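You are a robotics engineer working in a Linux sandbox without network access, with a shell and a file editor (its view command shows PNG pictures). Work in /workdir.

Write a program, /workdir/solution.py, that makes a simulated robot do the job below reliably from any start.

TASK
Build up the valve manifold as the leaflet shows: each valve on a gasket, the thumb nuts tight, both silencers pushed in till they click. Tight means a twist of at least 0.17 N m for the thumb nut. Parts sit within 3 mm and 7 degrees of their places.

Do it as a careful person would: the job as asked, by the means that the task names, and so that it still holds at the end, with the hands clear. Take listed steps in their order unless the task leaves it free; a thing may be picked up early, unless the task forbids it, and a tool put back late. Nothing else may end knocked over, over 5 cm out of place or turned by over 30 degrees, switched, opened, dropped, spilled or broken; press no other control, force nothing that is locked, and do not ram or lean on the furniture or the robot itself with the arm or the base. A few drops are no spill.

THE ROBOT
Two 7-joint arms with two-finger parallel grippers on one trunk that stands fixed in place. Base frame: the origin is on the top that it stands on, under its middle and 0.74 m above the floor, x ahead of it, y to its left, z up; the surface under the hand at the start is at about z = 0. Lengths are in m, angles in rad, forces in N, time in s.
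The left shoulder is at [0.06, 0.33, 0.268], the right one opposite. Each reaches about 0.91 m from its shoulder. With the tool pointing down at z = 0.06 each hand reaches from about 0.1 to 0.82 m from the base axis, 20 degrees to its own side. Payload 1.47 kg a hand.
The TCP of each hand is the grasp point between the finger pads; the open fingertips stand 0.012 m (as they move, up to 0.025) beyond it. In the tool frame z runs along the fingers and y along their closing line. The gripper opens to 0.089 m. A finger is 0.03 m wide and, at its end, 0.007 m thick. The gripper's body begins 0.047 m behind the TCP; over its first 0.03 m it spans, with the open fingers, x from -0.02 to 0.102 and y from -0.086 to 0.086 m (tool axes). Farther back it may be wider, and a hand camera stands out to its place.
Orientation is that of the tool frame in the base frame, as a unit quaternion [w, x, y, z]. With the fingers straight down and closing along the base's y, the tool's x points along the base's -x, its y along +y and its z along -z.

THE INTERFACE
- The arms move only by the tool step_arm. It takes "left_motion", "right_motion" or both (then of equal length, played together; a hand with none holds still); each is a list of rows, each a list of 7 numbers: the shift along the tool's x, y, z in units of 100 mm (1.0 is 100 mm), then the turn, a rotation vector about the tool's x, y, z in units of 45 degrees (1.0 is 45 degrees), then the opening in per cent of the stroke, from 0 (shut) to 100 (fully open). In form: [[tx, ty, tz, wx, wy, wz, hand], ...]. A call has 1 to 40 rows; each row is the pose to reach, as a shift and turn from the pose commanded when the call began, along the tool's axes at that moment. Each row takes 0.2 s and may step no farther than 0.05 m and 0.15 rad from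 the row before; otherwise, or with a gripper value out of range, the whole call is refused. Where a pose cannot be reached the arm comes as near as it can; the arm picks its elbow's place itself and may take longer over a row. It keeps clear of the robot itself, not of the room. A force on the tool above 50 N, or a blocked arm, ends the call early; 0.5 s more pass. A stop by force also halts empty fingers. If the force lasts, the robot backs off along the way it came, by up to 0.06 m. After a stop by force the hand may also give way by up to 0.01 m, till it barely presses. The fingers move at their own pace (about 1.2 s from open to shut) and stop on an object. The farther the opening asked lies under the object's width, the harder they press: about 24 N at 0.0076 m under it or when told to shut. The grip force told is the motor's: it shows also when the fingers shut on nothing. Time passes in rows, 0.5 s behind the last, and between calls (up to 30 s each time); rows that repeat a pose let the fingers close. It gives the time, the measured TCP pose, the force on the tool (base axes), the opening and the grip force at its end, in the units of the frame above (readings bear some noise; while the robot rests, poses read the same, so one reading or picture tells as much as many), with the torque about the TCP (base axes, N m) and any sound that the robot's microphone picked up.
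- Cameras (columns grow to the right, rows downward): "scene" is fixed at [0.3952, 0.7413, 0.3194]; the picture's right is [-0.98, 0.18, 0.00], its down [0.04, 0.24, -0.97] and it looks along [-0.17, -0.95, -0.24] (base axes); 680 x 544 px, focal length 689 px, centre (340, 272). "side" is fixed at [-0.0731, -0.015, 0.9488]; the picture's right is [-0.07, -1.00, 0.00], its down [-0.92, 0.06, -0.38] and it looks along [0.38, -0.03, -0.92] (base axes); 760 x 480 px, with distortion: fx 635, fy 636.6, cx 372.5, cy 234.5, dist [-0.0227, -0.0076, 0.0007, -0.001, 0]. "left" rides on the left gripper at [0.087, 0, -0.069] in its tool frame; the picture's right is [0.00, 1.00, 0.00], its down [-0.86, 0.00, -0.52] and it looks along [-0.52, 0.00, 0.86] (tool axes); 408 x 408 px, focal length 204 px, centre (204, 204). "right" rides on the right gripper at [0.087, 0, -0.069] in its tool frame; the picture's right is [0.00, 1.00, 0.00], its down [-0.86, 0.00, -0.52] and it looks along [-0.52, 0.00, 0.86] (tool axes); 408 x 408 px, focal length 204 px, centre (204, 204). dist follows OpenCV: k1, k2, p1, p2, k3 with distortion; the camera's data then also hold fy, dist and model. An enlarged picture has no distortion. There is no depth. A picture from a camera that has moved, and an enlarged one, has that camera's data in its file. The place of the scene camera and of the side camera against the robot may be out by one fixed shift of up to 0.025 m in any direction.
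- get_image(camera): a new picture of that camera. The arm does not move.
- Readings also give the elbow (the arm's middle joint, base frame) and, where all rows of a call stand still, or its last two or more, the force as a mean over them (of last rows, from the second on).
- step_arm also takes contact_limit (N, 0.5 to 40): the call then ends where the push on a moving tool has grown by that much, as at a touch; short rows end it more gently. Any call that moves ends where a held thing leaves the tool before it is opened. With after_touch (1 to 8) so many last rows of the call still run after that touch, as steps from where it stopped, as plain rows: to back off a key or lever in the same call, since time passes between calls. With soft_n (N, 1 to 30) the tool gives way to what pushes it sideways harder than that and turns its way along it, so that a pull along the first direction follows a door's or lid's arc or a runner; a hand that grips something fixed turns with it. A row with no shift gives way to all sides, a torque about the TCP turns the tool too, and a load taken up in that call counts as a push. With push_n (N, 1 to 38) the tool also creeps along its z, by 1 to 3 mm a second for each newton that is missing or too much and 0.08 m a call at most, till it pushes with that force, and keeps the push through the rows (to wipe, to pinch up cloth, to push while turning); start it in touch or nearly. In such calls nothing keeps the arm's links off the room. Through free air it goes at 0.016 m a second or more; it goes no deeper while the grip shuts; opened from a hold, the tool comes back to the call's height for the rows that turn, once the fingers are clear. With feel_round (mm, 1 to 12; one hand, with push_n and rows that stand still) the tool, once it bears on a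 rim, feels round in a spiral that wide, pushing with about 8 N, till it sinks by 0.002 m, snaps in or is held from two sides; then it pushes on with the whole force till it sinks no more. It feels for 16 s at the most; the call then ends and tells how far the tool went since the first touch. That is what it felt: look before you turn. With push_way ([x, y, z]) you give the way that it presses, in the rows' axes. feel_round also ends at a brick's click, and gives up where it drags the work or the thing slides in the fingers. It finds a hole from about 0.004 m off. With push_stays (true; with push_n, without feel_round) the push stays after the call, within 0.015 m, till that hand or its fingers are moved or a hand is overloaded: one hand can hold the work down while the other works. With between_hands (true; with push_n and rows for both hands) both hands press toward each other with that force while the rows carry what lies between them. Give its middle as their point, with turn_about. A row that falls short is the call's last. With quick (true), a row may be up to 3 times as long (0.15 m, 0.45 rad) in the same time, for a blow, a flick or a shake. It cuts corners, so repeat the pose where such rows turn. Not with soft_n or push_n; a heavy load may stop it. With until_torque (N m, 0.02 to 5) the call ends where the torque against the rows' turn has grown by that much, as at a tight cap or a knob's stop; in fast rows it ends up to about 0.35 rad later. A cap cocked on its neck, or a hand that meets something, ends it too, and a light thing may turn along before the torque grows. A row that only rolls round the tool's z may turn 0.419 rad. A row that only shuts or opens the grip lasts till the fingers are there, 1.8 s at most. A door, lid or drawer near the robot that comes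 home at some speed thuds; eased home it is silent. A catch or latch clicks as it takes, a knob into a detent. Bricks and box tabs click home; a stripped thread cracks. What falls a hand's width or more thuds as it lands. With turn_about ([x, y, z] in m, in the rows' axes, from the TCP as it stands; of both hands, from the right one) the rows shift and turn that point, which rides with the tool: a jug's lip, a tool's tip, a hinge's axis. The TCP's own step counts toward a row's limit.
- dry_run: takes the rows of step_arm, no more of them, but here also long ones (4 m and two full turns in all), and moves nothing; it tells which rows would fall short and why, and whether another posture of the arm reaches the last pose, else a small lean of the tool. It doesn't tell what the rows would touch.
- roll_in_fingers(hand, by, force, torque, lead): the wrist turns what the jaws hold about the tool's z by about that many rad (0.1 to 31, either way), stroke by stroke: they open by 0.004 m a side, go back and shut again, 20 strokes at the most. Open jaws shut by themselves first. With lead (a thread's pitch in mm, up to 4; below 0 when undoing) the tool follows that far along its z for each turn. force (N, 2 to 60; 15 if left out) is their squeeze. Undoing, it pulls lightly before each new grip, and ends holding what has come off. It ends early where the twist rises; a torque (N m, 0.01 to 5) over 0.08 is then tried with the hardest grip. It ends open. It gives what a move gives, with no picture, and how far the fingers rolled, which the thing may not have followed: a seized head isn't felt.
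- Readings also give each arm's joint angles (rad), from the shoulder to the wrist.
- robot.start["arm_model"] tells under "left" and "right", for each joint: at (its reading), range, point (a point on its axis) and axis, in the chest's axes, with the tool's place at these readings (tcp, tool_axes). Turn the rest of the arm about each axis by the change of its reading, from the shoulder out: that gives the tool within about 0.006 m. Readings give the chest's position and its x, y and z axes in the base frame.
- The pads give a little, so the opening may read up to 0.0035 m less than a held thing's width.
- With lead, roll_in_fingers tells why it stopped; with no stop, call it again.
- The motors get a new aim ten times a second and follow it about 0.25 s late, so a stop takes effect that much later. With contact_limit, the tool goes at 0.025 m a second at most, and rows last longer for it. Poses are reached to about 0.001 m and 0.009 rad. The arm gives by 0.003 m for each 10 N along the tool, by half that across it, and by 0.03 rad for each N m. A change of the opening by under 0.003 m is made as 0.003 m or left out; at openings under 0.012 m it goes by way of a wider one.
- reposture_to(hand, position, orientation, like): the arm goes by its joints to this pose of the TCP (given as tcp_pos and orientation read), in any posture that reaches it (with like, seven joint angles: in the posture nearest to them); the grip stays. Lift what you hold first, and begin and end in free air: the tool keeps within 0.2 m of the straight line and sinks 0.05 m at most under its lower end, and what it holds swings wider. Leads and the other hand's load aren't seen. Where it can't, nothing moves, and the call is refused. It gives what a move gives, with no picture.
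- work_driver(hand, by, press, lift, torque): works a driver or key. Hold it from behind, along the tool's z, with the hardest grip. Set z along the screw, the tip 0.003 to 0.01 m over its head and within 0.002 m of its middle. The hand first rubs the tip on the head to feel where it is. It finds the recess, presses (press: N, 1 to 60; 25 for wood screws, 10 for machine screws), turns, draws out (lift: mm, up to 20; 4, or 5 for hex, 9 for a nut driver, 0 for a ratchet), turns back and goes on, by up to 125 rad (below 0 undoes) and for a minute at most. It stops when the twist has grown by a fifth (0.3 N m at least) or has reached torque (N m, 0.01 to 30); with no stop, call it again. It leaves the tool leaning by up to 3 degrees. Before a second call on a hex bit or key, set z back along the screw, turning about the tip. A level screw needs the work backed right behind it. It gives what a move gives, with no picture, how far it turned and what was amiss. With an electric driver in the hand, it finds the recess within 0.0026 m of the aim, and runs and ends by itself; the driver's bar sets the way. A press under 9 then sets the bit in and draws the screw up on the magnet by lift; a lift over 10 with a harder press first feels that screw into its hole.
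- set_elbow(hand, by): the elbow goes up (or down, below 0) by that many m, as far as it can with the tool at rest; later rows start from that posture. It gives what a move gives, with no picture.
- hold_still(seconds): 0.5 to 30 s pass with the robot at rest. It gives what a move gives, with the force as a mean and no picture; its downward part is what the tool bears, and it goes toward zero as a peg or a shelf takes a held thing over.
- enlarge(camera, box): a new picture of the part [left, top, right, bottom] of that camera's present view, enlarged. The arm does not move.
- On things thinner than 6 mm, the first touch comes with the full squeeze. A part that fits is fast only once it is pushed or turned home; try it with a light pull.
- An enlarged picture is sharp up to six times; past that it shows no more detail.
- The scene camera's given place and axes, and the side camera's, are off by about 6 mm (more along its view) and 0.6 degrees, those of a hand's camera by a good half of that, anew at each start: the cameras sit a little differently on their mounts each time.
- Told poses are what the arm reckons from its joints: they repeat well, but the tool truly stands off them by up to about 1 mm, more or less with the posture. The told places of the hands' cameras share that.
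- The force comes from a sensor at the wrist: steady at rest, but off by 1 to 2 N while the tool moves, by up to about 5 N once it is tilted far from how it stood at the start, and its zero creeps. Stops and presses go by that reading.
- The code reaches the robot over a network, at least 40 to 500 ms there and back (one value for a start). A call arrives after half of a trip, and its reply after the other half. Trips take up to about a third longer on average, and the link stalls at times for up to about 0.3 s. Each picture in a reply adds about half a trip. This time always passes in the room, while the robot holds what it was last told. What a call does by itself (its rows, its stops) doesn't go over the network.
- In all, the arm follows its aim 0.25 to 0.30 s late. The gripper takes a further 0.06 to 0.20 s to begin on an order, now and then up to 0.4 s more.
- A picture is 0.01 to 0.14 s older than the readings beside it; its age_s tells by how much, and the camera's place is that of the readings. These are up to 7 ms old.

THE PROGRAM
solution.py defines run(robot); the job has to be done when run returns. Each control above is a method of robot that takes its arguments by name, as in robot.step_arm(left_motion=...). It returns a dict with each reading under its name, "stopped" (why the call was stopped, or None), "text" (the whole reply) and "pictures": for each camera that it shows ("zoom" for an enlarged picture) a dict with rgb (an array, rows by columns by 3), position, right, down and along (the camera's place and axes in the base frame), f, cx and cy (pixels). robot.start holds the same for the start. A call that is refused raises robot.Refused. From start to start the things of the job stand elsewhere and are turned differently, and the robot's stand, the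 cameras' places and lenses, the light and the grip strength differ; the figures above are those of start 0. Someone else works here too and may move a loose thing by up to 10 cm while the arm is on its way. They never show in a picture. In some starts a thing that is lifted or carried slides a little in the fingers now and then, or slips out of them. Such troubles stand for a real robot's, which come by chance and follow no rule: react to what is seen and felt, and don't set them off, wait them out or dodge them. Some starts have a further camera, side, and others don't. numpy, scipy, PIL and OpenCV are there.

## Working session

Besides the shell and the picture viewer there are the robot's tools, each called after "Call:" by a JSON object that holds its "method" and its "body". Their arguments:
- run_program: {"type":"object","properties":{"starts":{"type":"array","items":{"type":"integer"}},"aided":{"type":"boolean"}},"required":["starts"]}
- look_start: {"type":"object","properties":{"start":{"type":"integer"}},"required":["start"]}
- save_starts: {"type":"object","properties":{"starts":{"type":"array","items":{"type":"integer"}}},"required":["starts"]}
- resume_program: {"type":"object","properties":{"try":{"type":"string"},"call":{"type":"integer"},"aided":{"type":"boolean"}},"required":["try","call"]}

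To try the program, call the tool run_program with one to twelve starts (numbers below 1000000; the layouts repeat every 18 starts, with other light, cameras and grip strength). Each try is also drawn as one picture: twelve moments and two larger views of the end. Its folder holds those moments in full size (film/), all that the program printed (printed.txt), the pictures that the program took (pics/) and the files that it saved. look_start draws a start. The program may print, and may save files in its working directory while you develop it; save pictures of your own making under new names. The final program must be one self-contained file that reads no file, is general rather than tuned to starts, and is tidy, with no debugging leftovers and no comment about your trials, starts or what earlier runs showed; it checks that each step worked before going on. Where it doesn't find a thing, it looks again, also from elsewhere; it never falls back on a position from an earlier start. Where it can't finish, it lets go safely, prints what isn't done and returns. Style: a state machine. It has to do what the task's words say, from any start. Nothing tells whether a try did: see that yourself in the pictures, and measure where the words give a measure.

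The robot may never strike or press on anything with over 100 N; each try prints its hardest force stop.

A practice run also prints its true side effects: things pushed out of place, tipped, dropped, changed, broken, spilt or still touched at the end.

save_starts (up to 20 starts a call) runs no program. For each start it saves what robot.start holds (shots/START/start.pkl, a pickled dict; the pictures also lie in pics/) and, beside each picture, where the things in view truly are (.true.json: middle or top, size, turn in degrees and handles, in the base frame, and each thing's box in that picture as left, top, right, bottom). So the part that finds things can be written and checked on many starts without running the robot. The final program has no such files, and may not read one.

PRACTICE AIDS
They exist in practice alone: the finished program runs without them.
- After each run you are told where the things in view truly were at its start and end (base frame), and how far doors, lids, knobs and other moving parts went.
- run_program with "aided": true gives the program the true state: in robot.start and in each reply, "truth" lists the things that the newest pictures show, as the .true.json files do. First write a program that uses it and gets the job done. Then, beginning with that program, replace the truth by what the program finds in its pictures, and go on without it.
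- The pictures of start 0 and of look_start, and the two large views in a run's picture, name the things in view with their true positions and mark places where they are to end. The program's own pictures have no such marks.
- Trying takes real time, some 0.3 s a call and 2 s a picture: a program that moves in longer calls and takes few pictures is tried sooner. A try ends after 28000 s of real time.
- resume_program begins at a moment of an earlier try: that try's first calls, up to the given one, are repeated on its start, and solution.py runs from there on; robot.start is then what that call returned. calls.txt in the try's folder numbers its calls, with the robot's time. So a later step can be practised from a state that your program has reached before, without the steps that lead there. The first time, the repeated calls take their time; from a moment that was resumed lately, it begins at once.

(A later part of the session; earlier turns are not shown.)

```bash
cd /workdir && cat src/b_manifold.py src/d_room.py
```

```text
# ------------------------------------------------------------------ the manifold
# Its frame: origin at the foot of the middle stud, x away from the fittings, y toward station 1.

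MANIFOLD_TOP = 33.5 * MM
STATIONS = (50, 0, -50)
EXHAUSTS = (104, -104)
STUD_HEIGHT = 42 * MM
STATION_PORTS = [(x, y) for x in (-11, 11, 21) for y in (-5, 5)]
PORTS = np.array([(x, y + station, 0) for station in STATIONS for x, y in STATION_PORTS]) * MM


def port_spots(view):
    """The pixels of round black spots on bare metal that have the size of the manifold's ports."""
    scale = view.f / max(view.eye[2] - MANIFOLD_TOP, 0.05)
    around = cv2.medianBlur(view.rgb.astype(np.uint8), 2 * int(7 * MM * scale) + 3).astype(np.float32) + 1
    shade = cv2.GaussianBlur(view.rgb.mean(2), (0, 0), 0.6) / around.mean(2)
    window = np.ones((2 * int(3 * MM * scale) + 1,) * 2, np.uint8)
    deepest = cv2.erode(shade, window)
    darkness = np.where((deepest < 0.7) & (around.min(2) > 0.7 * around.max(2)), 0.5 * (1 + deepest) - shade, -0.2)
    dark = cv2.resize(darkness, None, fx=3, fy=3, interpolation=cv2.INTER_CUBIC) > 0
    spots = []
    for outline in cv2.findContours(dark.astype(np.uint8), cv2.RETR_LIST, cv2.CHAIN_APPROX_NONE)[0]:
        if not 12 < len(outline) < 600:
            continue
        rim = view.on_level((outline[:, 0] + 0.5) / 3, MANIFOLD_TOP)[:, :2]
        middle = rim.mean(0)
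        a, b, c = np.linalg.lstsq(np.c_[2 * (rim - middle), np.ones(len(rim))], np.sum((rim - middle) ** 2, 1), rcond=None)[0]
        radii = np.linalg.norm(rim - middle - (a, b), axis=1)
        if 1.5 * MM < radii.mean() < 2.5 * MM + 0.5 / scale and radii.std() < 0.1 * MM + 0.15 / scale:
            spots.append(view.project(np.r_[middle + (a, b), MANIFOLD_TOP]))
    return np.reshape(spots, (-1, 2))


def match_ports(spots, near=None):
    """Lays the port pattern on spots (x, y). Gives the manifold's pose and (spot, port) pairs, or None."""
    best = (12 if near is None else 7, None)  # unless its place is known, all three stations have to show
    spots, ports = spots[:, 0] + 1j * spots[:, 1], PORTS[:, 0] + 1j * PORTS[:, 1]
    for i, j in itertools.permutations(range(len(spots)), 2):
        for pitch in (6, 12):
            factor = (spots[j] - spots[i]) / (ports[pitch] - ports[0])
            if abs(abs(factor) - 1) > 0.12:
                continue
            for k in range(len(ports) - pitch):
                origin = spots[i] - factor * ports[k]
                if near is not None and abs(origin - complex(*near[:2, 3])) > 20 * MM:
                    continue
                gaps = np.abs(spots[:, None] - origin - factor * ports)
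                hits = gaps.min(1) < 1.5 * MM
                worth = hits.sum() - gaps.min(1)[hits].mean() / (2 * MM)
                if worth > best[0]:
                    pairs = np.c_[np.flatnonzero(hits), gaps.argmin(1)[hits]]
                    best = (worth, (flat(origin.real, origin.imag, MANIFOLD_TOP, np.angle(factor)), pairs))
    return best[1]


def sight_ports(view, near=None):
    """The manifold's rough pose in this view, with the pixels of the ports seen and their places on it."""
    pixels = port_spots(view)
    match = match_ports(view.on_level(pixels, MANIFOLD_TOP), near)
    return match and (match[0], pixels[match[1][:, 0]], PORTS[match[1][:, 1]])


def solve_camera(sightings, rough):
    """The camera's offset from its told place and the manifold's pose, from (view, pixels, ports) sightings."""
    def manifold(x):
        return rough @ nudge(x[6:])

    def misses(x):
        rows = [x[:3] / (4 * MM), x[3:6] / (0.5 * DEG), [x[8] / (1 * MM)], x[9:11] / (0.15 * DEG)]
        for view, pixels, ports in sightings:
            view.camera = view.told @ nudge(x[:6])
            points = place(manifold(x), ports)
            rows.append((view.on_level(pixels, points[:, 2:]) - points)[:, :2].ravel() / (0.4 * MM))
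        return np.concatenate(rows)

    solution = least_squares(misses, np.zeros(12), x_scale=1e-3, loss="soft_l1", f_scale=1.5)
    return nudge(solution.x[:6]), manifold(solution.x), np.std(misses(solution.x)[9:]) * 0.4 * MM


# ------------------------------------------------------------------ room to move

TRAY_POINTS = np.vstack([frame(-x, x, y, 12)[:, :3] for x, y in ((74.5, 92), (72, 89.5))]
                        + [ring(35, y, z, r)[:, :3] for y in (-30, 30) for z in (14, 22) for r in (4, 8)]
                        + [ring(-35, y, 11, 2, count=4)[:, :3] for y in (-54, 0, 54)])
MANIFOLD_POINTS = np.vstack([slab(-50, 50, -132, 132, 0, 6), grid((-3, 3), np.add.outer(STATIONS, (-3, 3)).ravel(), range(6, 43, 6))])
ROBOT_POINTS = np.vstack([ring(x, y, z, radius, count=36)[:, :3] for z in range(10, 340, 15)
                          for x, y, radius in ((60, 330, 70), (60, -330, 70), (20, 0, 70))])


class Room:
    """What is known to stand where, as points that a hand has to keep off."""

    def __init__(self, manifold):
        self.manifold, self.tray = manifold, None
        self.loose, self.built = [], []
        leaflet = slab(0, 193, -260, 260, 0, 10) @ np.array([[1, 0, 1.4], [0, 1, 0], [0, 0, 0]]) + (0.135, 0, 0)
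        beyond_trays = [slab(-150, 350, *sorted((side * near, side * far)), z, 15)
                        for side in (-1, 1) for near, far, z in ((390, 430, 50), (430, 620, 120))]
        wall = grid(range(-150, 350, 20), [-620], range(120, 400, 20))
        self.fixed = np.vstack([place(manifold, MANIFOLD_POINTS), ROBOT_POINTS,
                                np.vstack([leaflet, wall, *beyond_trays]) + manifold[:3, 3] * (1, 1, 0)])

    def obstacles(self, but=None):
        tray = [] if self.tray is None else [place(self.tray, TRAY_POINTS)]
        return np.vstack([self.fixed, *tray] + [part.points for part in self.loose + self.built if part is not but])

    def floor(self, xy):
        """By how much a part at these places would rest higher than in a tray."""
        x, y = (xy - self.manifold[:2, 3]).T
        heights = np.where((np.abs(x) < 0.04) & (np.abs(y) < 0.12), MANIFOLD_TOP - TRAY_FLOOR, 0)
        for part in self.built:
            if part.kind in VALVES.values():
                x, y = (xy - part.pose[:2, 3]).T
                heights[(np.abs(x - 0.011) < 0.043) & (np.abs(y) < 0.02)] = part.pose[2, 3] + VALVE_HEIGHT - TRAY_FLOOR
        return heights

    def is_built_in(self, part):
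        return any(other.kind is part.kind and np.linalg.norm((other.middle - part.middle)[:2]) < 12 * MM for other in self.built)


def crowding(tool, opening, obstacles):
    """Nothing for a gap of 5 mm between hand and obstacles, a little for a narrower one and a lot for an overlap."""
    gap = clearance(tool, opening, obstacles) / MM
    return 3 * max(0.0, 1 - gap / 5) + 10 * max(0.0, 0.5 - gap)


# ------------------------------------------------------------------ grasps

ALL_YAWS = np.arange(0, 360, 15) * DEG
SLANT = 55 * DEG  # a lying silencer is gripped with this tilt, so that the hand can stand it up


@dataclass(eq=False)
class Grasp:
    """The pads close on point, over width, and reach by depth below it; they come down with gap on either side."""
    part: Part
    point: np.ndarray
    depth: float
    yaw: float
    tilt: float
    width: float
    gap: float = 4 * MM

    @property
    def opening(self):
        return self.width + 2 * self.gap

    @property
    def tool(self):
        sine, cosine = abs(np.sin(self.tilt)), np.cos(self.tilt)
        along_tip = min(self.depth / (sine + 1e-9), 2 * FINGER_HALF_WIDTH)
        up_the_sides = (2 * self.depth - along_tip * sine) / cosine
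        middle = (-np.copysign(FINGER_HALF_WIDTH - along_tip / 2, self.tilt), 0, fingertip(self.width) - up_the_sides / 2)
        return tool_pose(self.point, self.yaw, self.tilt) @ shift(*np.negative(middle))


def slanted_grasp(part, height=38):
    axis = part.pose[:3, 2]
    return Grasp(part, place(part.pose, (0, 0, height * MM)), 6.5 * MM, np.arctan2(axis[1], axis[0]), SLANT, 15 * MM)


def grasps(part):
    """The ways to grip the part, as (cost, grasp)."""
    kind, T = part.kind, part.pose
    if kind is LYING_SILENCER:
        yaw = slanted_grasp(part).yaw
        for height in (30, 34, 38, 42):
            yield abs(height - 38) / 20, slanted_grasp(part, height)
        for flip, depth, gap in itertools.product((0, np.pi), (6, 3.5), (4, 2.5)):
            cost = 2.5 + (6 - depth) / 4 + (4 - gap) / 2
            for height in range(10, 59, 4):
                yield cost + abs(height - 34) / 20, Grasp(part, place(T, (0, 0, height * MM)), depth * MM, yaw + flip, 0, 15 * MM, gap * MM)
            yield cost + 3, Grasp(part, place(T, (0, 0, 25.5 * MM)), depth * MM, yaw + flip + np.pi / 2, 0, 51 * MM, gap * MM)
        return
    if kind.is_round:
        yaws, gaps = ALL_YAWS, (4, 2.5)
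        height, depths = (11.5, (6.5, 3.5)) if kind is NUT else (41, (11,))
    else:
        yaws, gaps = heading(T) + np.array([0, np.pi]), (6, 3)
        height, depths = (1.5, (4.5,)) if kind is GASKET else (18, (10,))
    for yaw, tilt, depth, gap in itertools.product(yaws, (0, 12, 24, 35, -12, -24), depths, gaps):
        yield (abs(tilt) / 10 + (depths[0] - depth) / 3 + (gaps[0] - gap) / 2,
               Grasp(part, place(T, (0, 0, height * MM)), depth * MM, yaw, tilt * DEG, kind.width, gap * MM))


def squared(part):
    """The part, given in the tool frame; a round one is turned about its axis until its y is the fingers' closing line."""
    if not part.kind.is_round:
        return part
    x, y, _ = part.pose[1, :3]
    return Part(part.kind, part.pose @ turn(z=np.arctan2(-x, y)))
```

```bash
cd /workdir && cat src/c_parts.py
```

```text
# ------------------------------------------------------------------ the parts
# Their frames: origin in the middle of the underside (of gasket and valve: under the stud hole),
# z up as built in, x away from the pin hole. Their shapes are given in mm.

GASKET_THICK, VALVE_HEIGHT, STEM_LENGTH = 3 * MM, 28 * MM, 14.5 * MM
TRAY_HALF, TRAY_FLOOR, TRAY_RIM = np.array([74.5, 92]) * MM, 5 * MM, 12 * MM
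HUES = {"red": 10, "yellow": 46, "green": 130, "blue": 220}
CHROMA = {"red": np.array([1, -0.7, -0.3]), "blue": np.array([-0.8, -0.2, 1]),
          "green": np.array([-0.7, 1, -0.3]), "yellow": np.array([0.6, 0.4, -1])}
SILENCER_PROFILE = ((1, 14.5, 3.9), (14.5, 22.5, 7.6), (22.5, 49, 7.5))


def block(low, high, eye):
    """The edges of a coloured block that the eye sees; beyond its outline there is less colour."""
    limits, found = np.array([low, high], float), []
    for a, b, c in ((0, 1, 2), (1, 2, 0), (2, 0, 1)):
        for i, j in itertools.product((0, 1), repeat=2):
            ways = [np.eye(3)[axis] * (2 * end - 1) for axis, end in ((a, i), (b, j))]
            start, end = limits.copy()
            start[[a, b]] = end[[a, b]] = limits[i, a], limits[j, b]
            facing = [unit(eye / MM - (start + end) / 2) @ way for way in ways]
            if max(facing) > 0.15 and min(facing) < 0.02:
                found.append(line(start, end, ways[np.argmin(facing)]))
            elif min(facing) > 0.15:
                found.append(line(start, end))
    return np.vstack(found)


def gasket_edges(eye):
    holes = [(0, 0, 3.45), (-22, 0, 2.95)] + [(x, y, 2.25) for x, y in STATION_PORTS]
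    return np.vstack([block((-32, -13, 0), (32, 13, 3), eye)] + [ring(x, y, 3, r, "in", 12) for x, y, r in holes])


def valve_edges(eye):
    body = block((-32, -13, 0), (32, 13, 28), eye)
    hidden = (body[:, 0] > 31.9 * MM) & (body[:, 2] < 27.9 * MM) & (eye[0] > 32 * MM)
    return np.vstack([body[~hidden], ring(0, 0, 28, 3.65, "in", 20), ring(-22, 0, 28, 3.15, "in", 20), frame(14.1, 30.4, 10.2, 28, -1)])


def nut_edges(eye):
    return np.vstack([ring(0, 0, 16, 3.3, None, 32), ring(0, 0, 15.5, 11.7, None, 32)])


def silencer_edges(eye):
    """The outline of the turned body as the eye sees it, and the line between its black and white."""
    x, y, height = eye / MM
    toward, distance = np.arctan2(y, x), max(np.hypot(x, y), 9)
    near, far = (toward - 1.3, toward + 1.3), (toward + np.pi - 1.3, toward + np.pi + 1.3)
    found = [ring(0, 0, 22.5, 7.5, None, 14, near), ring(0, 0, 51, 6, None, 12, far if height > 51 else near)]
    if height < 14.5 + 0.5 * distance:
        found.append(ring(0, 0, 0, 3, None, 8, near if height > 0 else far))
    for low, high, radius in SILENCER_PROFILE:
        low, high = (low, high) if low > 1 else (low, high - np.clip(7 * (height - high) / distance, 0, 11))
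        for angle in toward + np.array([-1, 1]) * np.arccos(radius / distance):
            rim = radius * np.cos(angle), radius * np.sin(angle)
            found.append(line((*rim, low), (*rim, high), spacing=1.5))
    return np.vstack(found)


def grid(xs, ys, zs):
    return np.array(list(itertools.product(xs, ys, zs)), float) * MM


def circle(radius, z, count=12):
    return ring(0, 0, z, radius, count=count)[:, :3]


def slab(x0, x1, y0, y1, z, spacing=4):
    """Points all over a level rectangle."""
    return grid(np.linspace(x0, x1, int((x1 - x0) / spacing) + 2), np.linspace(y0, y1, int((y1 - y0) / spacing) + 2), [z])


@dataclass(eq=False)
class Kind:
    """A kind of part in one way of resting."""
    name: str
    edges: Callable
    channel: np.ndarray    # the mix of colours in which its edges show best
    patches: list          # (look, points); the first lies round its middle and tells nothing of its heading
    bulk: np.ndarray       # points on it that a gripper has to keep off
    width: float           # across the grip
    level: float = 5 * MM  # the height of its origin in a tray
    rise: float = 2        # by how many mm that may differ
    rest: np.ndarray = field(default_factory=lambda: np.eye(4))
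    headings: int = 1      # how many the search has to try
    is_round: bool = False

    @property
    def middle(self):
        return self.patches[0][1].mean(0)


def valve(colour):
    return Kind(f"{colour} valve", valve_edges, CHROMA[colour],
                [("hole", circle(1.5, 28, 4)), (colour, circle(8, 28, 6)), ("black", grid((37, 42, 50), (-9, 9), [27])),
                 (colour, grid((-28, -18, -8, 2, 10), (-9.5, 9.5), [28])), ("not " + colour, grid((18, 26), (-6, 0, 6), [28])),
                 ("edge", grid((-28, -14, 0), (-13, 13), [28]))],
                slab(-32, 54, -13, 13, 28), 26 * MM, headings=36)


GASKET = Kind("gasket", gasket_edges, CHROMA["red"],
              [("red", circle(7, 3, 6)), ("red", grid((-28, -16, 16, 28), (-10, 10), [3])), ("not red", circle(0.7, 3, 3)),
               ("not red", np.vstack([grid((-26, 0, 26), (-18, 18), [3]), grid((-38, 38), (-7, 7), [3])]))],
              slab(-32, 32, -13, 13, 3), 26 * MM, level=14 * MM, rise=8, headings=36)
VALVES = {colour: valve(colour) for colour in ("blue", "yellow", "green")}
NUT = Kind("thumb nut", nut_edges, GREY,
           [("hole", circle(1.5, 16, 4)), ("plain", circle(7.5, 16)), ("edge", circle(11.5, 16, 20)), ("not hole", circle(7.5, 16))],
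           np.vstack([circle(12, 16, 30), circle(6, 16)]), 24 * MM, is_round=True)
SILENCER_BULK = np.vstack([circle(4, z, 8) for z in range(0, 15, 3)] + [circle(8, z) for z in range(15, 52, 3)])
STANDING_SILENCER = Kind("silencer", silencer_edges, GREY,
                         [("plain", circle(4, 51, 6)), ("not hole", circle(1.5, 51, 4)), ("edge", circle(7.5, 50, 16)),
                          ("plain", grid([0], [0], (32, 38, 44))), ("not edge", circle(1.5, 51, 4))],
                         SILENCER_BULK, 16 * MM, level=7.5 * MM, is_round=True)
LYING_SILENCER = Kind("silencer", silencer_edges, GREY,
                      [("plain", grid([0], (-2, 2), (33, 37))), ("black", grid([0], [0], (4, 8, 12))), ("black", grid([0], (-4, 0, 4), [18.5])),
                       ("plain", grid([0], (-4, 4), (27, 36, 45))), ("edge", grid([0], (-7.5, 7.5), (27, 33, 39, 45))),
                       ("not black", grid([0], (-9, 9), (3, 8)))],
                      SILENCER_BULK, 16 * MM, level=13 * MM, rest=turn(y=np.pi / 2), headings=36, is_round=True)
KINDS = [GASKET, *VALVES.values(), NUT, LYING_SILENCER, STANDING_SILENCER]


@dataclass(eq=False)
class Part:
    kind: Kind
    pose: np.ndarray
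    view: View = None  # in which it was found

    @property
    def points(self):
        return place(self.pose, self.kind.bulk)

    @property
    def middle(self):
        return place(self.pose, self.kind.middle)


# ------------------------------------------------------------------ finding parts

def ramp(value, zero, one):
    return np.clip((value - zero) / (one - zero), 0, 1).astype(np.float32)


def looks_of(view, level):
    """Images that tell, from 0 to 1, how much each pixel has of a look."""
    scale = MM * view.f / view.depth(view.on_level(np.array(view.rgb.shape[1::-1]) / 2, level))
    rgb = cv2.GaussianBlur(view.rgb, (0, 0), 0.4 * scale)
    hue, saturation, value = cv2.split(cv2.cvtColor(rgb / 255, cv2.COLOR_RGB2HSV))
    coloured = ramp(saturation, 0.3, 0.42) * ramp(value, 0.12, 0.2)
    looks = {name: coloured * ramp(np.abs((hue - middle + 180) % 360 - 180), 22 + 18 * (middle > 90), 14 + 18 * (middle > 90))
             for name, middle in HUES.items()}
    looks["plain"] = ramp(saturation, 0.4, 0.27) * ramp(value, 0.22, 0.32)
    looks["black"] = ramp(value, 0.36, 0.26) * (1 - coloured)
    grey = rgb.mean(2)
    looks["hole"] = ramp(grey / (cv2.medianBlur(grey.astype(np.uint8), 2 * int(8 * scale) + 1) + 1.0), 0.85, 0.65)
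    slopes = np.gradient(np.log(rgb + 15), axis=(0, 1))
    steep = np.hypot(*slopes).max(2) * scale
    looks["edge"] = cv2.dilate(ramp(steep, 0.03, 0.08), np.ones((2 * int(scale + 0.5) + 1,) * 2, np.uint8))
    return looks


def likeness(view, looks, kind, rotation, origins, least=0.0, patches=slice(None)):
    """How much the picture looks like the part at each origin: the worst and the mean of its patches."""
    worst, total = np.ones(len(origins)), np.zeros(len(origins))
    for look, points in kind.patches[patches]:
        alive = np.flatnonzero(worst >= least)
        for chunk in np.array_split(alive, len(alive) // 30000 + 1) if len(alive) else []:
            share = view.at(view.project(origins[chunk, None] + points @ rotation.T), looks[look.split()[-1]]).mean(1)
            share = 1 - share if look.startswith("not") else share
            worst[chunk], total[chunk] = np.minimum(worst[chunk], share), total[chunk] + share
    return np.where(worst >= least, (worst + total / len(kind.patches[patches])) / 2, 0)


def spot(view, looks, kind, middles, least):
    """Where parts of this kind seem to rest, best first, given the places to try for their middles."""
    middles = middles[view.sees(middles)]
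    middles = middles[likeness(view, looks, kind, kind.rest[:3, :3], middles - place(kind.rest, kind.middle), 0.5, slice(1)) > 0]
    poses = [turn(z=2 * np.pi * k / kind.headings) @ kind.rest for k in range(kind.headings)]
    scores = np.array([likeness(view, looks, kind, T[:3, :3], middles - place(T, kind.middle), 0.5) for T in poses])
    found = []
    while scores.size and scores.max() > least:
        k, i = np.unravel_index(np.argmax(scores), scores.shape)
        best = np.flatnonzero((scores[k] > scores[k, i] - 0.03) & (np.linalg.norm(middles - middles[i], axis=1) < 5 * MM))
        found.append((shift(*(middles[best].mean(0) - place(poses[k], kind.middle))) @ poses[k], scores[k, i]))
        scores[:, np.linalg.norm((middles - middles[i])[:, :2], axis=1) < 0.9 * kind.width] = 0
    return found


def best_fit(views, kind, guesses, slack, enough=1.0):
    """Fits the part from one guess after another. Gives the pose with the largest share of edges found, and that share."""
    slack, best = np.multiply(slack, (1, 1, 1, 1, 1, not kind.is_round)), (None, -1.0)
    for guess in guesses:
        best = max(best, fit_edges(views, kind.edges, kind.channel, guess, slack), key=lambda fit: fit[1])
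        if best[1] >= enough:
            break
    return best


def measure(views, kind, guesses, rise):
    """Fits a resting part, whose height may be out by rise (mm)."""
    slack = np.abs(kind.rest[:3, :3].T) @ np.array([[4, 1.0], [4, 1.0], [rise, 10]])
    ways_round = (0, np.pi) if kind is GASKET else (0,)
    return best_fit(views, kind, [T @ turn(z=angle) for T in guesses for angle in ways_round], slack.T.ravel())


def survey(view, looks, centre, radius, floor):
    """All parts that rest about the centre; floor gives the height of what is under them."""
    parts = []
    xy = centre[:2] + slab(-radius / MM, radius / MM, -radius / MM, radius / MM, 0, 1.5)[:, :2]
    for kind in KINDS:
        heights = floor(xy) + kind.level + place(kind.rest, kind.middle)[2]
        for guess, score in spot(view, looks, kind, np.c_[xy, heights], 0.88)[:6]:
            T, share = measure([view], kind, [guess], kind.rise)
            pixel, scale = view.project(place(T, kind.middle)), view.f / view.depth(T[:3, 3])
            taken = any(np.linalg.norm(view.project(part.points) - pixel, axis=1).min() < 4 * MM * scale for part in parts)
            least = 0.77 if kind is STANDING_SILENCER else 0.4 if score > 0.96 else 0.65
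            if share > least and not taken:
                parts.append(Part(kind, T, view))
    return parts


def confirm(part, near):
    """Seeks the part in a near view along the ray of the view that found it and fits it to both. Gives its pose or None."""
    far, middle = part.view, part.middle
    ray = far.on_level(far.project(middle), middle[2] + np.arange(-18, 36, 1.5)[:, None] * MM)
    places = (ray[:, None] + grid((-1.5, 0, 1.5), (-1.5, 0, 1.5), [0])).reshape(-1, 3)
    guesses = [T for T, _ in spot(near, looks_of(near, middle[2]), part.kind, places, 0.8)[:1]]
    if not guesses:
        return None
    T, share = measure([far, near], part.kind, guesses + [part.pose], 4)
    return T if share > 0.55 else None


def blobs(mask):
    """The outlines of the mask's patches, largest first."""
    outlines = cv2.findContours(mask.astype(np.uint8), cv2.RETR_EXTERNAL, cv2.CHAIN_APPROX_NONE)[0]
    return sorted((outline[:, 0] for outline in outlines), key=cv2.contourArea, reverse=True)


def find_tray(view, looks):
    """The pose of the yellow tray, if all of it is in the view."""
    for outline in blobs(looks["yellow"] > 0.5)[:1]:
        rim = view.on_level(outline + 0.5, TRAY_RIM)[:, :2]
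        corners = cv2.boxPoints(cv2.minAreaRect(rim.astype(np.float32)))
        short, long = sorted(corners[1:3] - corners[:2], key=np.linalg.norm)
        if np.allclose([np.linalg.norm(short), np.linalg.norm(long)], 2 * TRAY_HALF, atol=8 * MM):
            return flat(*corners.mean(0), 0, np.arctan(short[1] / short[0]))
    return None


def valve_order(view, manifold):
    """The valves' colours from left to right, from the largest drawing that has all three in a row, or None."""
    looks, found = looks_of(view, 0.03), []
    for colour in VALVES:
        drawn = [(colour, view.on_level(outline.mean(0), 0.03), cv2.contourArea(outline)) for outline in blobs(looks[colour] > 0.5)]
        found.append([blob for blob in drawn if blob[1][0] > manifold[0, 3] + 0.12 and blob[2] > 20][:5])
    for triple in sorted(itertools.product(*found), key=lambda triple: -min(blob[2] for blob in triple)):
        colours, (left, middle, right), _ = zip(*sorted(triple, key=lambda blob: -blob[1][1]))
        span = left - right
        if 0.02 < span[1] < 0.09 and abs(span[0]) < 0.6 * span[1] and np.linalg.norm((left + right) / 2 - middle) < 0.2 * span[1]:
            return colours
    return None
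```

```bash
cd /workdir && cat src/e_job.py
```

```text
# ------------------------------------------------------------------ the job

CALIBRATION_VIEWS = [(0, 25, (0.01, 0, 0.11)), (85, 0, (0, 0, 0.1)), (170, 0, (-0.01, 0, 0.1)), (60, -25, (0, 0, 0.1)),
                     (0, -30, (0, 0, 0.09)), (0, 0, (0, 0.05, 0.09)), (0, 0, (0, -0.05, 0.09))]  # yaw, tilt, place over the manifold
LOOKOUTS = [(0.01, 0.26), (0, 0.08), (-0.08, 0.2), (0.03, 0.38), (0, -0.08), (-0.12, 0), (0.08, 0.2), (0, -0.24)]  # y toward the hand's side
NUT_LOOSE = 6.5 * MM  # a nut that is only put on stands this much above its seat
TIGHT = 0.19          # N m, with a margin
MOST_TRIES = 7


class State(Enum):
    GET_READY = auto()
    CALIBRATE = auto()
    READ_LEAFLET = auto()
    NEXT_STEP = auto()
    FIND = auto()
    PICK = auto()
    SET_ASIDE = auto()
    CARRY = auto()
    LOWER = auto()
    PLUG_IN = auto()
    PRESS_HOME = auto()
    SCREW_DOWN = auto()
    TIGHTEN = auto()
    CHECK = auto()
    RECOVER = auto()
    FINISH = auto()
    DONE = auto()


@dataclass
class Step:
    title: str
    hand: Hand
    kind: Kind
    seat: np.ndarray  # the part's pose on the manifold
    fast: bool = False
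    tries: int = 0


class Job:
    """The state machine: each state is the method of its name and gives the next state."""

    def __init__(self, robot):
        readings = {key: value for key, value in robot.start.items() if key != "pictures"}
        self.hands = self.left, self.right = [Hand(robot, name, readings) for name in ("left", "right")]
        self.hand, self.room, self.steps = self.right, None, None
        self.grasp, self.seat, self.misses = None, None, []
        self.setbacks = 0

    @property
    def step(self):
        return self.steps[0]

    def run(self, state=State.GET_READY):
        while state is not State.DONE:
            try:
                state = getattr(self, state.name.lower())()
            except Trouble as trouble:
                print(f"{state.name}: {trouble}")
                self.setbacks += 1
                state = State.RECOVER if self.setbacks < MOST_TRIES else State.FINISH

    # -------------------------------------------------------------- shared moves

    def take_turn(self, hand):
        if hand is not self.hand:
            self.hand.park()
            self.hand = hand

    def view_of(self, point, distance, radius, tilt=25 * DEG):
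        """A picture of the point from above, or None if the arm can't get there."""
        hand = self.hand
        hand.opening = STROKE
        for yaw in (60, 20, 100):
            if hand.travel(looking_at(np.array(point), distance, hand.side * yaw * DEG, tilt)):
                return hand.look(point, radius)
        return None

    def close_view(self, part):
        centre = (part.points.min(0) + part.points.max(0)) / 2
        return self.hand.look(centre, np.linalg.norm(part.points - centre, axis=1).max() + 12 * MM)

    def load_in_room(self):
        return Part(self.hand.load.kind, self.hand.tcp @ self.hand.load.pose)

    def follow_load(self):
        """Looks how the part sits in the fingers now."""
        hand, part = self.hand, self.load_in_room()
        if abs(hand.width - self.grasp.width) > 4 * MM:
            raise Trouble(f"the {part.kind.name} is no longer in the fingers")
        slid = [raised(hand.tcp @ shift(x * MM) @ hand.load.pose, -z * MM) for x in (0, -3, 3) for z in (0, 3, 6, -3)]
        T, share = best_fit([self.close_view(part)], part.kind, slid, (1.5, 0.5, 1.5, 0.5, 3, 1), enough=0.8)
        if share < 0.5:
            raise Trouble(f"the {part.kind.name} doesn't sit in the fingers as it should")
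        hand.load = Part(part.kind, inv(hand.tcp) @ T)

    def let_go(self):
        hand = self.hand
        hand.grip(min(hand.width + 9 * MM, STROKE))
        hand.load = None
        hand.go(raised(hand.aim, 40 * MM), step=0.02, settle=0)

    def put_down(self, options):
        tool, = self.hand.reach(options, 15 * MM)
        self.hand.feel(raised(tool, -4 * MM), 5)
        self.let_go()

    def press(self, force, round_about):
        """Pushes the held part down, feeling round for its hole by that many mm."""
        hand = self.hand
        return hand.play([hand.aim] * 2, push_n=force, feel_round=round_about, push_way=list(-hand.aim[2, :3]))

    # -------------------------------------------------------------- getting ready

    def get_ready(self):
        for hand in self.hands:
            hand.opening = STROKE
            hand.park()
        return State.CALIBRATE

    def calibrate(self):
        for hand in (self.right, self.left):
            if hand.manifold is None:
                self.take_turn(hand)
                self.calibrate_camera(self.find_manifold())
        self.room = Room(self.left.manifold)
        self.left.tall_things = self.right.tall_things = self.room.fixed
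        return State.READ_LEAFLET

    def find_manifold(self):
        known = [tuple(hand.manifold[:2, 3]) for hand in self.hands if hand.manifold is not None]
        for x, y in known + list(itertools.product((0.28, 0.37, 0.22), (-0.04, 0.05, -0.13, 0.14, -0.22))):
            view = self.view_of((x, y, MANIFOLD_TOP), 0.25 - 0.01 * self.setbacks, 0.125)
            sighting = view and sight_ports(view)
            if sighting:
                return sighting[0]
        raise Trouble("the manifold is nowhere to be seen")

    def calibrate_camera(self, rough):
        hand, sightings = self.hand, []
        for yaw, tilt, over in CALIBRATION_VIEWS:
            if hand.travel(tool_pose(place(rough, over), hand.side * yaw * DEG, tilt * DEG)):
                view = hand.look(rough[:3, 3], 0.062)
                sighting = sight_ports(view, rough)
                if sighting:
                    sightings.append((view, *sighting[1:]))
        if len(sightings) < 5:
            raise Trouble(f"the {hand.name} camera saw the ports too seldom")
        correction, manifold, scatter = solve_camera(sightings, rough)
        if scatter > 0.5 * MM:
            raise Trouble(f"the {hand.name} camera's views don't agree")
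        hand.correction, hand.manifold = correction, manifold

    def read_leaflet(self):
        for aside in (0, -0.08, 0.08):
            point = self.room.manifold[:3, 3] + (0.17, aside, 0.02)
            view = self.view_of(point, 0.25, 0.17, -12 * DEG)
            colours = view and valve_order(view, self.room.manifold)
            if colours:
                break
        else:
            raise Trouble("the valves' order can't be read from the leaflet")
        layers = [(self.left, [GASKET] * 3, 0), (self.left, [VALVES[colour] for colour in colours], GASKET_THICK),
                  (self.right, [NUT] * 3, GASKET_THICK + VALVE_HEIGHT)]
        self.steps = [Step(f"{kind.name} on station {number}", hand, kind, shift(0, y * MM, z))
                      for hand, kinds, z in layers for number, kind, y in zip((1, 2, 3), kinds, STATIONS)]
        self.steps += [Step(f"silencer in the {side} exhaust", self.right, STANDING_SILENCER, shift(0, y * MM, -STEM_LENGTH))
                       for side, y in zip(("left", "right"), EXHAUSTS)]
        return State.NEXT_STEP

    # -------------------------------------------------------------- fetching a part

    def next_step(self):
        if not self.steps:
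            return State.FINISH
        self.setbacks, self.misses = 0, []
        self.step.hand.out_of_reach.clear()
        self.take_turn(self.step.hand)
        return State.FIND

    def find(self):
        hand, room = self.hand, self.room
        self.step.tries += 1
        if self.step.tries > MOST_TRIES:
            return State.FINISH
        for x, y in LOOKOUTS:
            centre = np.r_[room.manifold[:2, 3] + (x, hand.side * y), 0.01]
            view = self.view_of(centre, 0.27, 0.14)
            if view is None:
                continue
            looks = looks_of(view, centre[2])
            tray = find_tray(view, looks)
            room.tray = room.tray if tray is None else tray
            room.loose = [part for part in survey(view, looks, centre, 0.14, room.floor) if not room.is_built_in(part)]
            wanted = [part for part in room.loose if part.kind.name == self.step.kind.name]
            while wanted:
                part = self.hover(wanted, 70 * MM).part
                T = confirm(part, self.close_view(part))
                if T is not None:
                    part.pose = T
                    return State.PICK
                wanted.remove(part)
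        raise Trouble(f"no {self.step.kind.name} is to be seen")

    def hover(self, parts, above):
        """Chooses a grasp for one of the parts and brings the hand over it."""
        options = []
        for part in parts:
            obstacles = self.room.obstacles(but=part)
            for cost, grasp in grasps(part):
                tried = sum(alike(grasp.tool, miss) for miss in self.misses)
                options.append((cost + crowding(grasp.tool, grasp.opening, obstacles) + 3 * tried, grasp.tool, grasp))
        _, self.grasp = self.hand.reach(options, above)
        return self.grasp

    def pick(self):
        hand, part = self.hand, self.grasp.part
        grasp = self.hover([part], 65 * MM)
        self.misses.append(grasp.tool)
        hand.grip(grasp.opening)
        hand.go(raised(grasp.tool, 35 * MM))
        if hand.feel(grasp.tool, 5):
            if hand.tcp[2, 3] > grasp.tool[2, 3] + grasp.depth - 1 * MM:
                raise Trouble(f"the fingers met something on their way down to the {part.kind.name}")
            hand.go(raised(hand.aim, 1 * MM))
        hand.grip(0)
        if abs(hand.width - grasp.width) > 4 * MM:
            raise Trouble(f"the fingers didn't close on the {part.kind.name}")
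        hand.load = squared(Part(part.kind, inv(hand.tcp) @ part.pose))
        hand.go(raised(hand.aim, 30 * MM), step=0.015)
        self.room.loose.remove(part)
        return State.SET_ASIDE if part.kind is LYING_SILENCER and not grasp.tilt else State.CARRY

    def set_aside(self):
        """Lays the silencer down where the hand has room to grip it at a slant."""
        hand, room, options = self.hand, self.room, []
        obstacles, was = room.obstacles(), self.grasp.part
        in_tray = room.tray is not None
        base = room.tray if in_tray else flat(*was.middle[:2], 0)
        for (x, y, _), yaw in itertools.product(slab(-40, 40, -60, 60, 0, 10), ALL_YAWS[::2]):
            lying = flat(x, y, TRAY_FLOOR + 8 * MM if in_tray else was.middle[2], yaw) @ LYING_SILENCER.rest @ shift(z=-26 * MM)
            part = Part(LYING_SILENCER, base @ lying)
            gap = np.linalg.norm(part.points[::5, None] - obstacles[np.linalg.norm(obstacles - part.middle, axis=1) < 0.05], axis=2).min(initial=1)
            if gap > 8 * MM:
                again = slanted_grasp(part)
                put = part.pose @ inv(was.pose) @ self.grasp.tool
                cost = crowding(put, self.grasp.opening + 4 * MM, obstacles) + crowding(again.tool, again.opening + 8 * MM, obstacles)
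                options.append((cost + np.hypot(x, y) / 0.1, put, again.tool))
        options.sort(key=lambda option: option[0])
        self.put_down([(cost + 2 * hand.strain(again), put) for cost, put, again in options[:300]])
        return State.FIND

    # -------------------------------------------------------------- building it in

    def over_seat(self, by):
        """The tool pose that holds the part this far above its seat."""
        return raised(self.seat, by) @ inv(self.hand.load.pose)

    def above_seat(self):
        return self.load_in_room().pose[2, 3] - self.seat[2, 3]

    @property
    def entry(self):
        """How far above its seat the part meets its stud or port."""
        return STEM_LENGTH if self.step.kind is STANDING_SILENCER else STUD_HEIGHT - self.step.seat[2, 3]

    def carry(self):
        hand, obstacles = self.hand, self.room.obstacles()
        self.follow_load()
        held = inv(hand.load.pose)
        seats = [hand.manifold @ self.step.seat @ turn(z=yaw) for yaw in (ALL_YAWS if self.step.kind.is_round else [0])]
        options = [(crowding(seat @ held, self.grasp.width + 9 * MM, obstacles), seat @ held, seat) for seat in seats]
        _, self.seat = hand.reach(options, self.entry + 8 * MM)
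        return State.PLUG_IN if self.step.kind is STANDING_SILENCER else State.LOWER

    def line_up(self):
        self.follow_load()
        self.hand.go(self.over_seat(self.entry + 5 * MM), step=0.01)

    def lower(self):
        hand = self.hand
        rest = {GASKET: 3 * MM, NUT: NUT_LOOSE}.get(self.step.kind, 0)  # under a gasket the fingertips touch first
        for _ in range(3):
            self.line_up()
            hand.feel(self.over_seat(-2 * MM), 5)
            if self.above_seat() > self.entry - 2.5 * MM:
                self.press(8, 4)
                hand.feel(raised(hand.aim, -2 * MM - self.above_seat()), 5)
            if self.above_seat() < rest + 2.5 * MM:
                self.let_go()
                return State.CHECK
            hand.go(raised(hand.aim, self.entry + 8 * MM - self.above_seat()), step=0.01)
        raise Trouble(f"the {self.step.kind.name} doesn't go down on its stud")

    def plug_in(self):
        hand = self.hand
        for _ in range(3):
            self.line_up()
            hand.feel(self.over_seat(0), 5)
            reply = self.press(25, 3)
            self.step.fast = "snap" in reply["text"] or "click" in reply["text"]
            if self.above_seat() < self.entry - 1.5 * MM:
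                self.let_go()
                return State.CHECK
            hand.go(raised(hand.aim, 10 * MM), step=0.01)
        raise Trouble("the silencer doesn't enter its port")

    def press_home(self):
        """Pushes on the silencer's top with shut fingers."""
        hand = self.hand
        top = place(hand.manifold @ self.step.seat, (0, 0, 51 * MM))
        hand.opening = 0
        pressed, = hand.reach([(0, tool_pose(top + (0, 0, fingertip(0)), hand.side * yaw * DEG)) for yaw in (30, 60, 90)], 25 * MM, 6)
        reply = hand.play(hand.rows_to([raised(pressed, -10 * MM)], 2 * MM, 0.05), contact_limit=28)
        self.step.fast = "snap" in reply["text"] or "click" in reply["text"]
        hand.go(raised(pressed, 30 * MM), settle=0)
        return State.CHECK

    def on_nut(self, yaw, by=0.0):
        return tool_pose(place(self.hand.manifold @ self.step.seat, (0, 0, 7 * MM + fingertip(NUT.width) + by)), yaw)

    def roll(self, angle, **options):
        """Rolls the tool about its own axis, clockwise from above."""
        count = int(abs(angle) / 0.41) + 1
        return self.hand.play([self.hand.aim @ turn(z=angle * (i + 1) / count) for i in range(count)], **options)

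    def stroke(self, length, torque, press=0.0):
        """Turns the open hand back, grips the nut and turns it. Tells whether the twist rose to torque."""
        hand = self.hand
        hand.grip(NUT.width + 8 * MM)
        self.roll(-np.clip(2.5 - hand.side * hand.joints[6], 0, length))
        hand.go(self.on_nut(tool_yaw(hand.aim), press))
        hand.grip(0)
        if abs(hand.width - NUT.width) > 3 * MM:
            raise Trouble("the fingers didn't close on the nut")
        if press:
            hand.play([raised(hand.aim, -press)])
        reply = self.roll(min(length, 2.8 + hand.side * hand.joints[6]), until_torque=torque)
        return "torque" in (reply["stopped"] or "")

    def screw_down(self):
        hand = self.hand
        hand.opening = NUT.width + 8 * MM
        on_nut, = hand.reach([(0, self.on_nut(0))], 25 * MM)
        if hand.feel(on_nut, 5):
            raise Trouble("the fingers met something on their way down to the nut")
        for stroke in range(13):
            if self.stroke(5.0, 0.08, 1.5 * MM if stroke == 0 else 0):
                return State.TIGHTEN
        raise Trouble("the nut doesn't come to its seat")

    def tighten(self):
        for _ in range(12):
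            if self.stroke(3.2, TIGHT):
                self.step.fast = True
                break
        self.let_go()
        return State.CHECK

    def check(self):
        """Looks whether and how the step's part sits on the manifold."""
        hand, step = self.hand, self.step
        seat = hand.manifold @ step.seat
        hand.opening = STROKE
        hand.reach([(abs(yaw - 30) / 20, tool_pose(place(seat, (0.01, 0, 0.1)), hand.side * yaw * DEG)) for yaw in (30, 60, 0)])
        view = self.close_view(Part(step.kind, seat))
        T, share = best_fit([view], step.kind, [raised(seat, z * MM) for z in (0, 4, 8, 12)], (0.4, 0.4, 3, 1, 1, 4))
        off = as_vector(inv(seat) @ T)
        if share < 0.65 or np.linalg.norm(off[:2]) > 2 * MM or np.linalg.norm(off[3:]) > 5 * DEG:
            return State.FIND
        if off[2] < 2 * MM and (step.fast or not step.kind.is_round):
            self.room.built.append(Part(step.kind, seat))
            self.steps.pop(0)
            return State.NEXT_STEP
        step.tries += 1
        if step.tries > MOST_TRIES:
            return State.FINISH
        return {NUT: State.SCREW_DOWN, STANDING_SILENCER: State.PRESS_HOME}.get(step.kind, State.FIND)

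    # -------------------------------------------------------------- setbacks and the end

    def free_hand(self):
        """Puts back what the hand still holds, and lifts it clear."""
        hand = self.hand
        hand.resync()
        if hand.load and hand.width > 5 * MM:
            self.put_down([(0, self.grasp.tool)])
        else:
            self.let_go()

    def recover(self):
        self.free_hand()
        if self.setbacks > 1:
            self.hand.park()
        if self.steps is None:
            return State.GET_READY if self.room is None else State.READ_LEAFLET
        return State.CHECK

    def finish(self):
        for action in (self.free_hand, self.hand.park):
            try:
                action()
            except Trouble as trouble:
                print(f"FINISH: {trouble}")
        if self.steps is None:
            print("Not done: nothing is built.")
        elif self.steps:
            print("Not done:", "; ".join(step.title for step in self.steps))
        else:
            print("The manifold is built.")
        return State.DONE


def run(robot):
    Job(robot).run()
```

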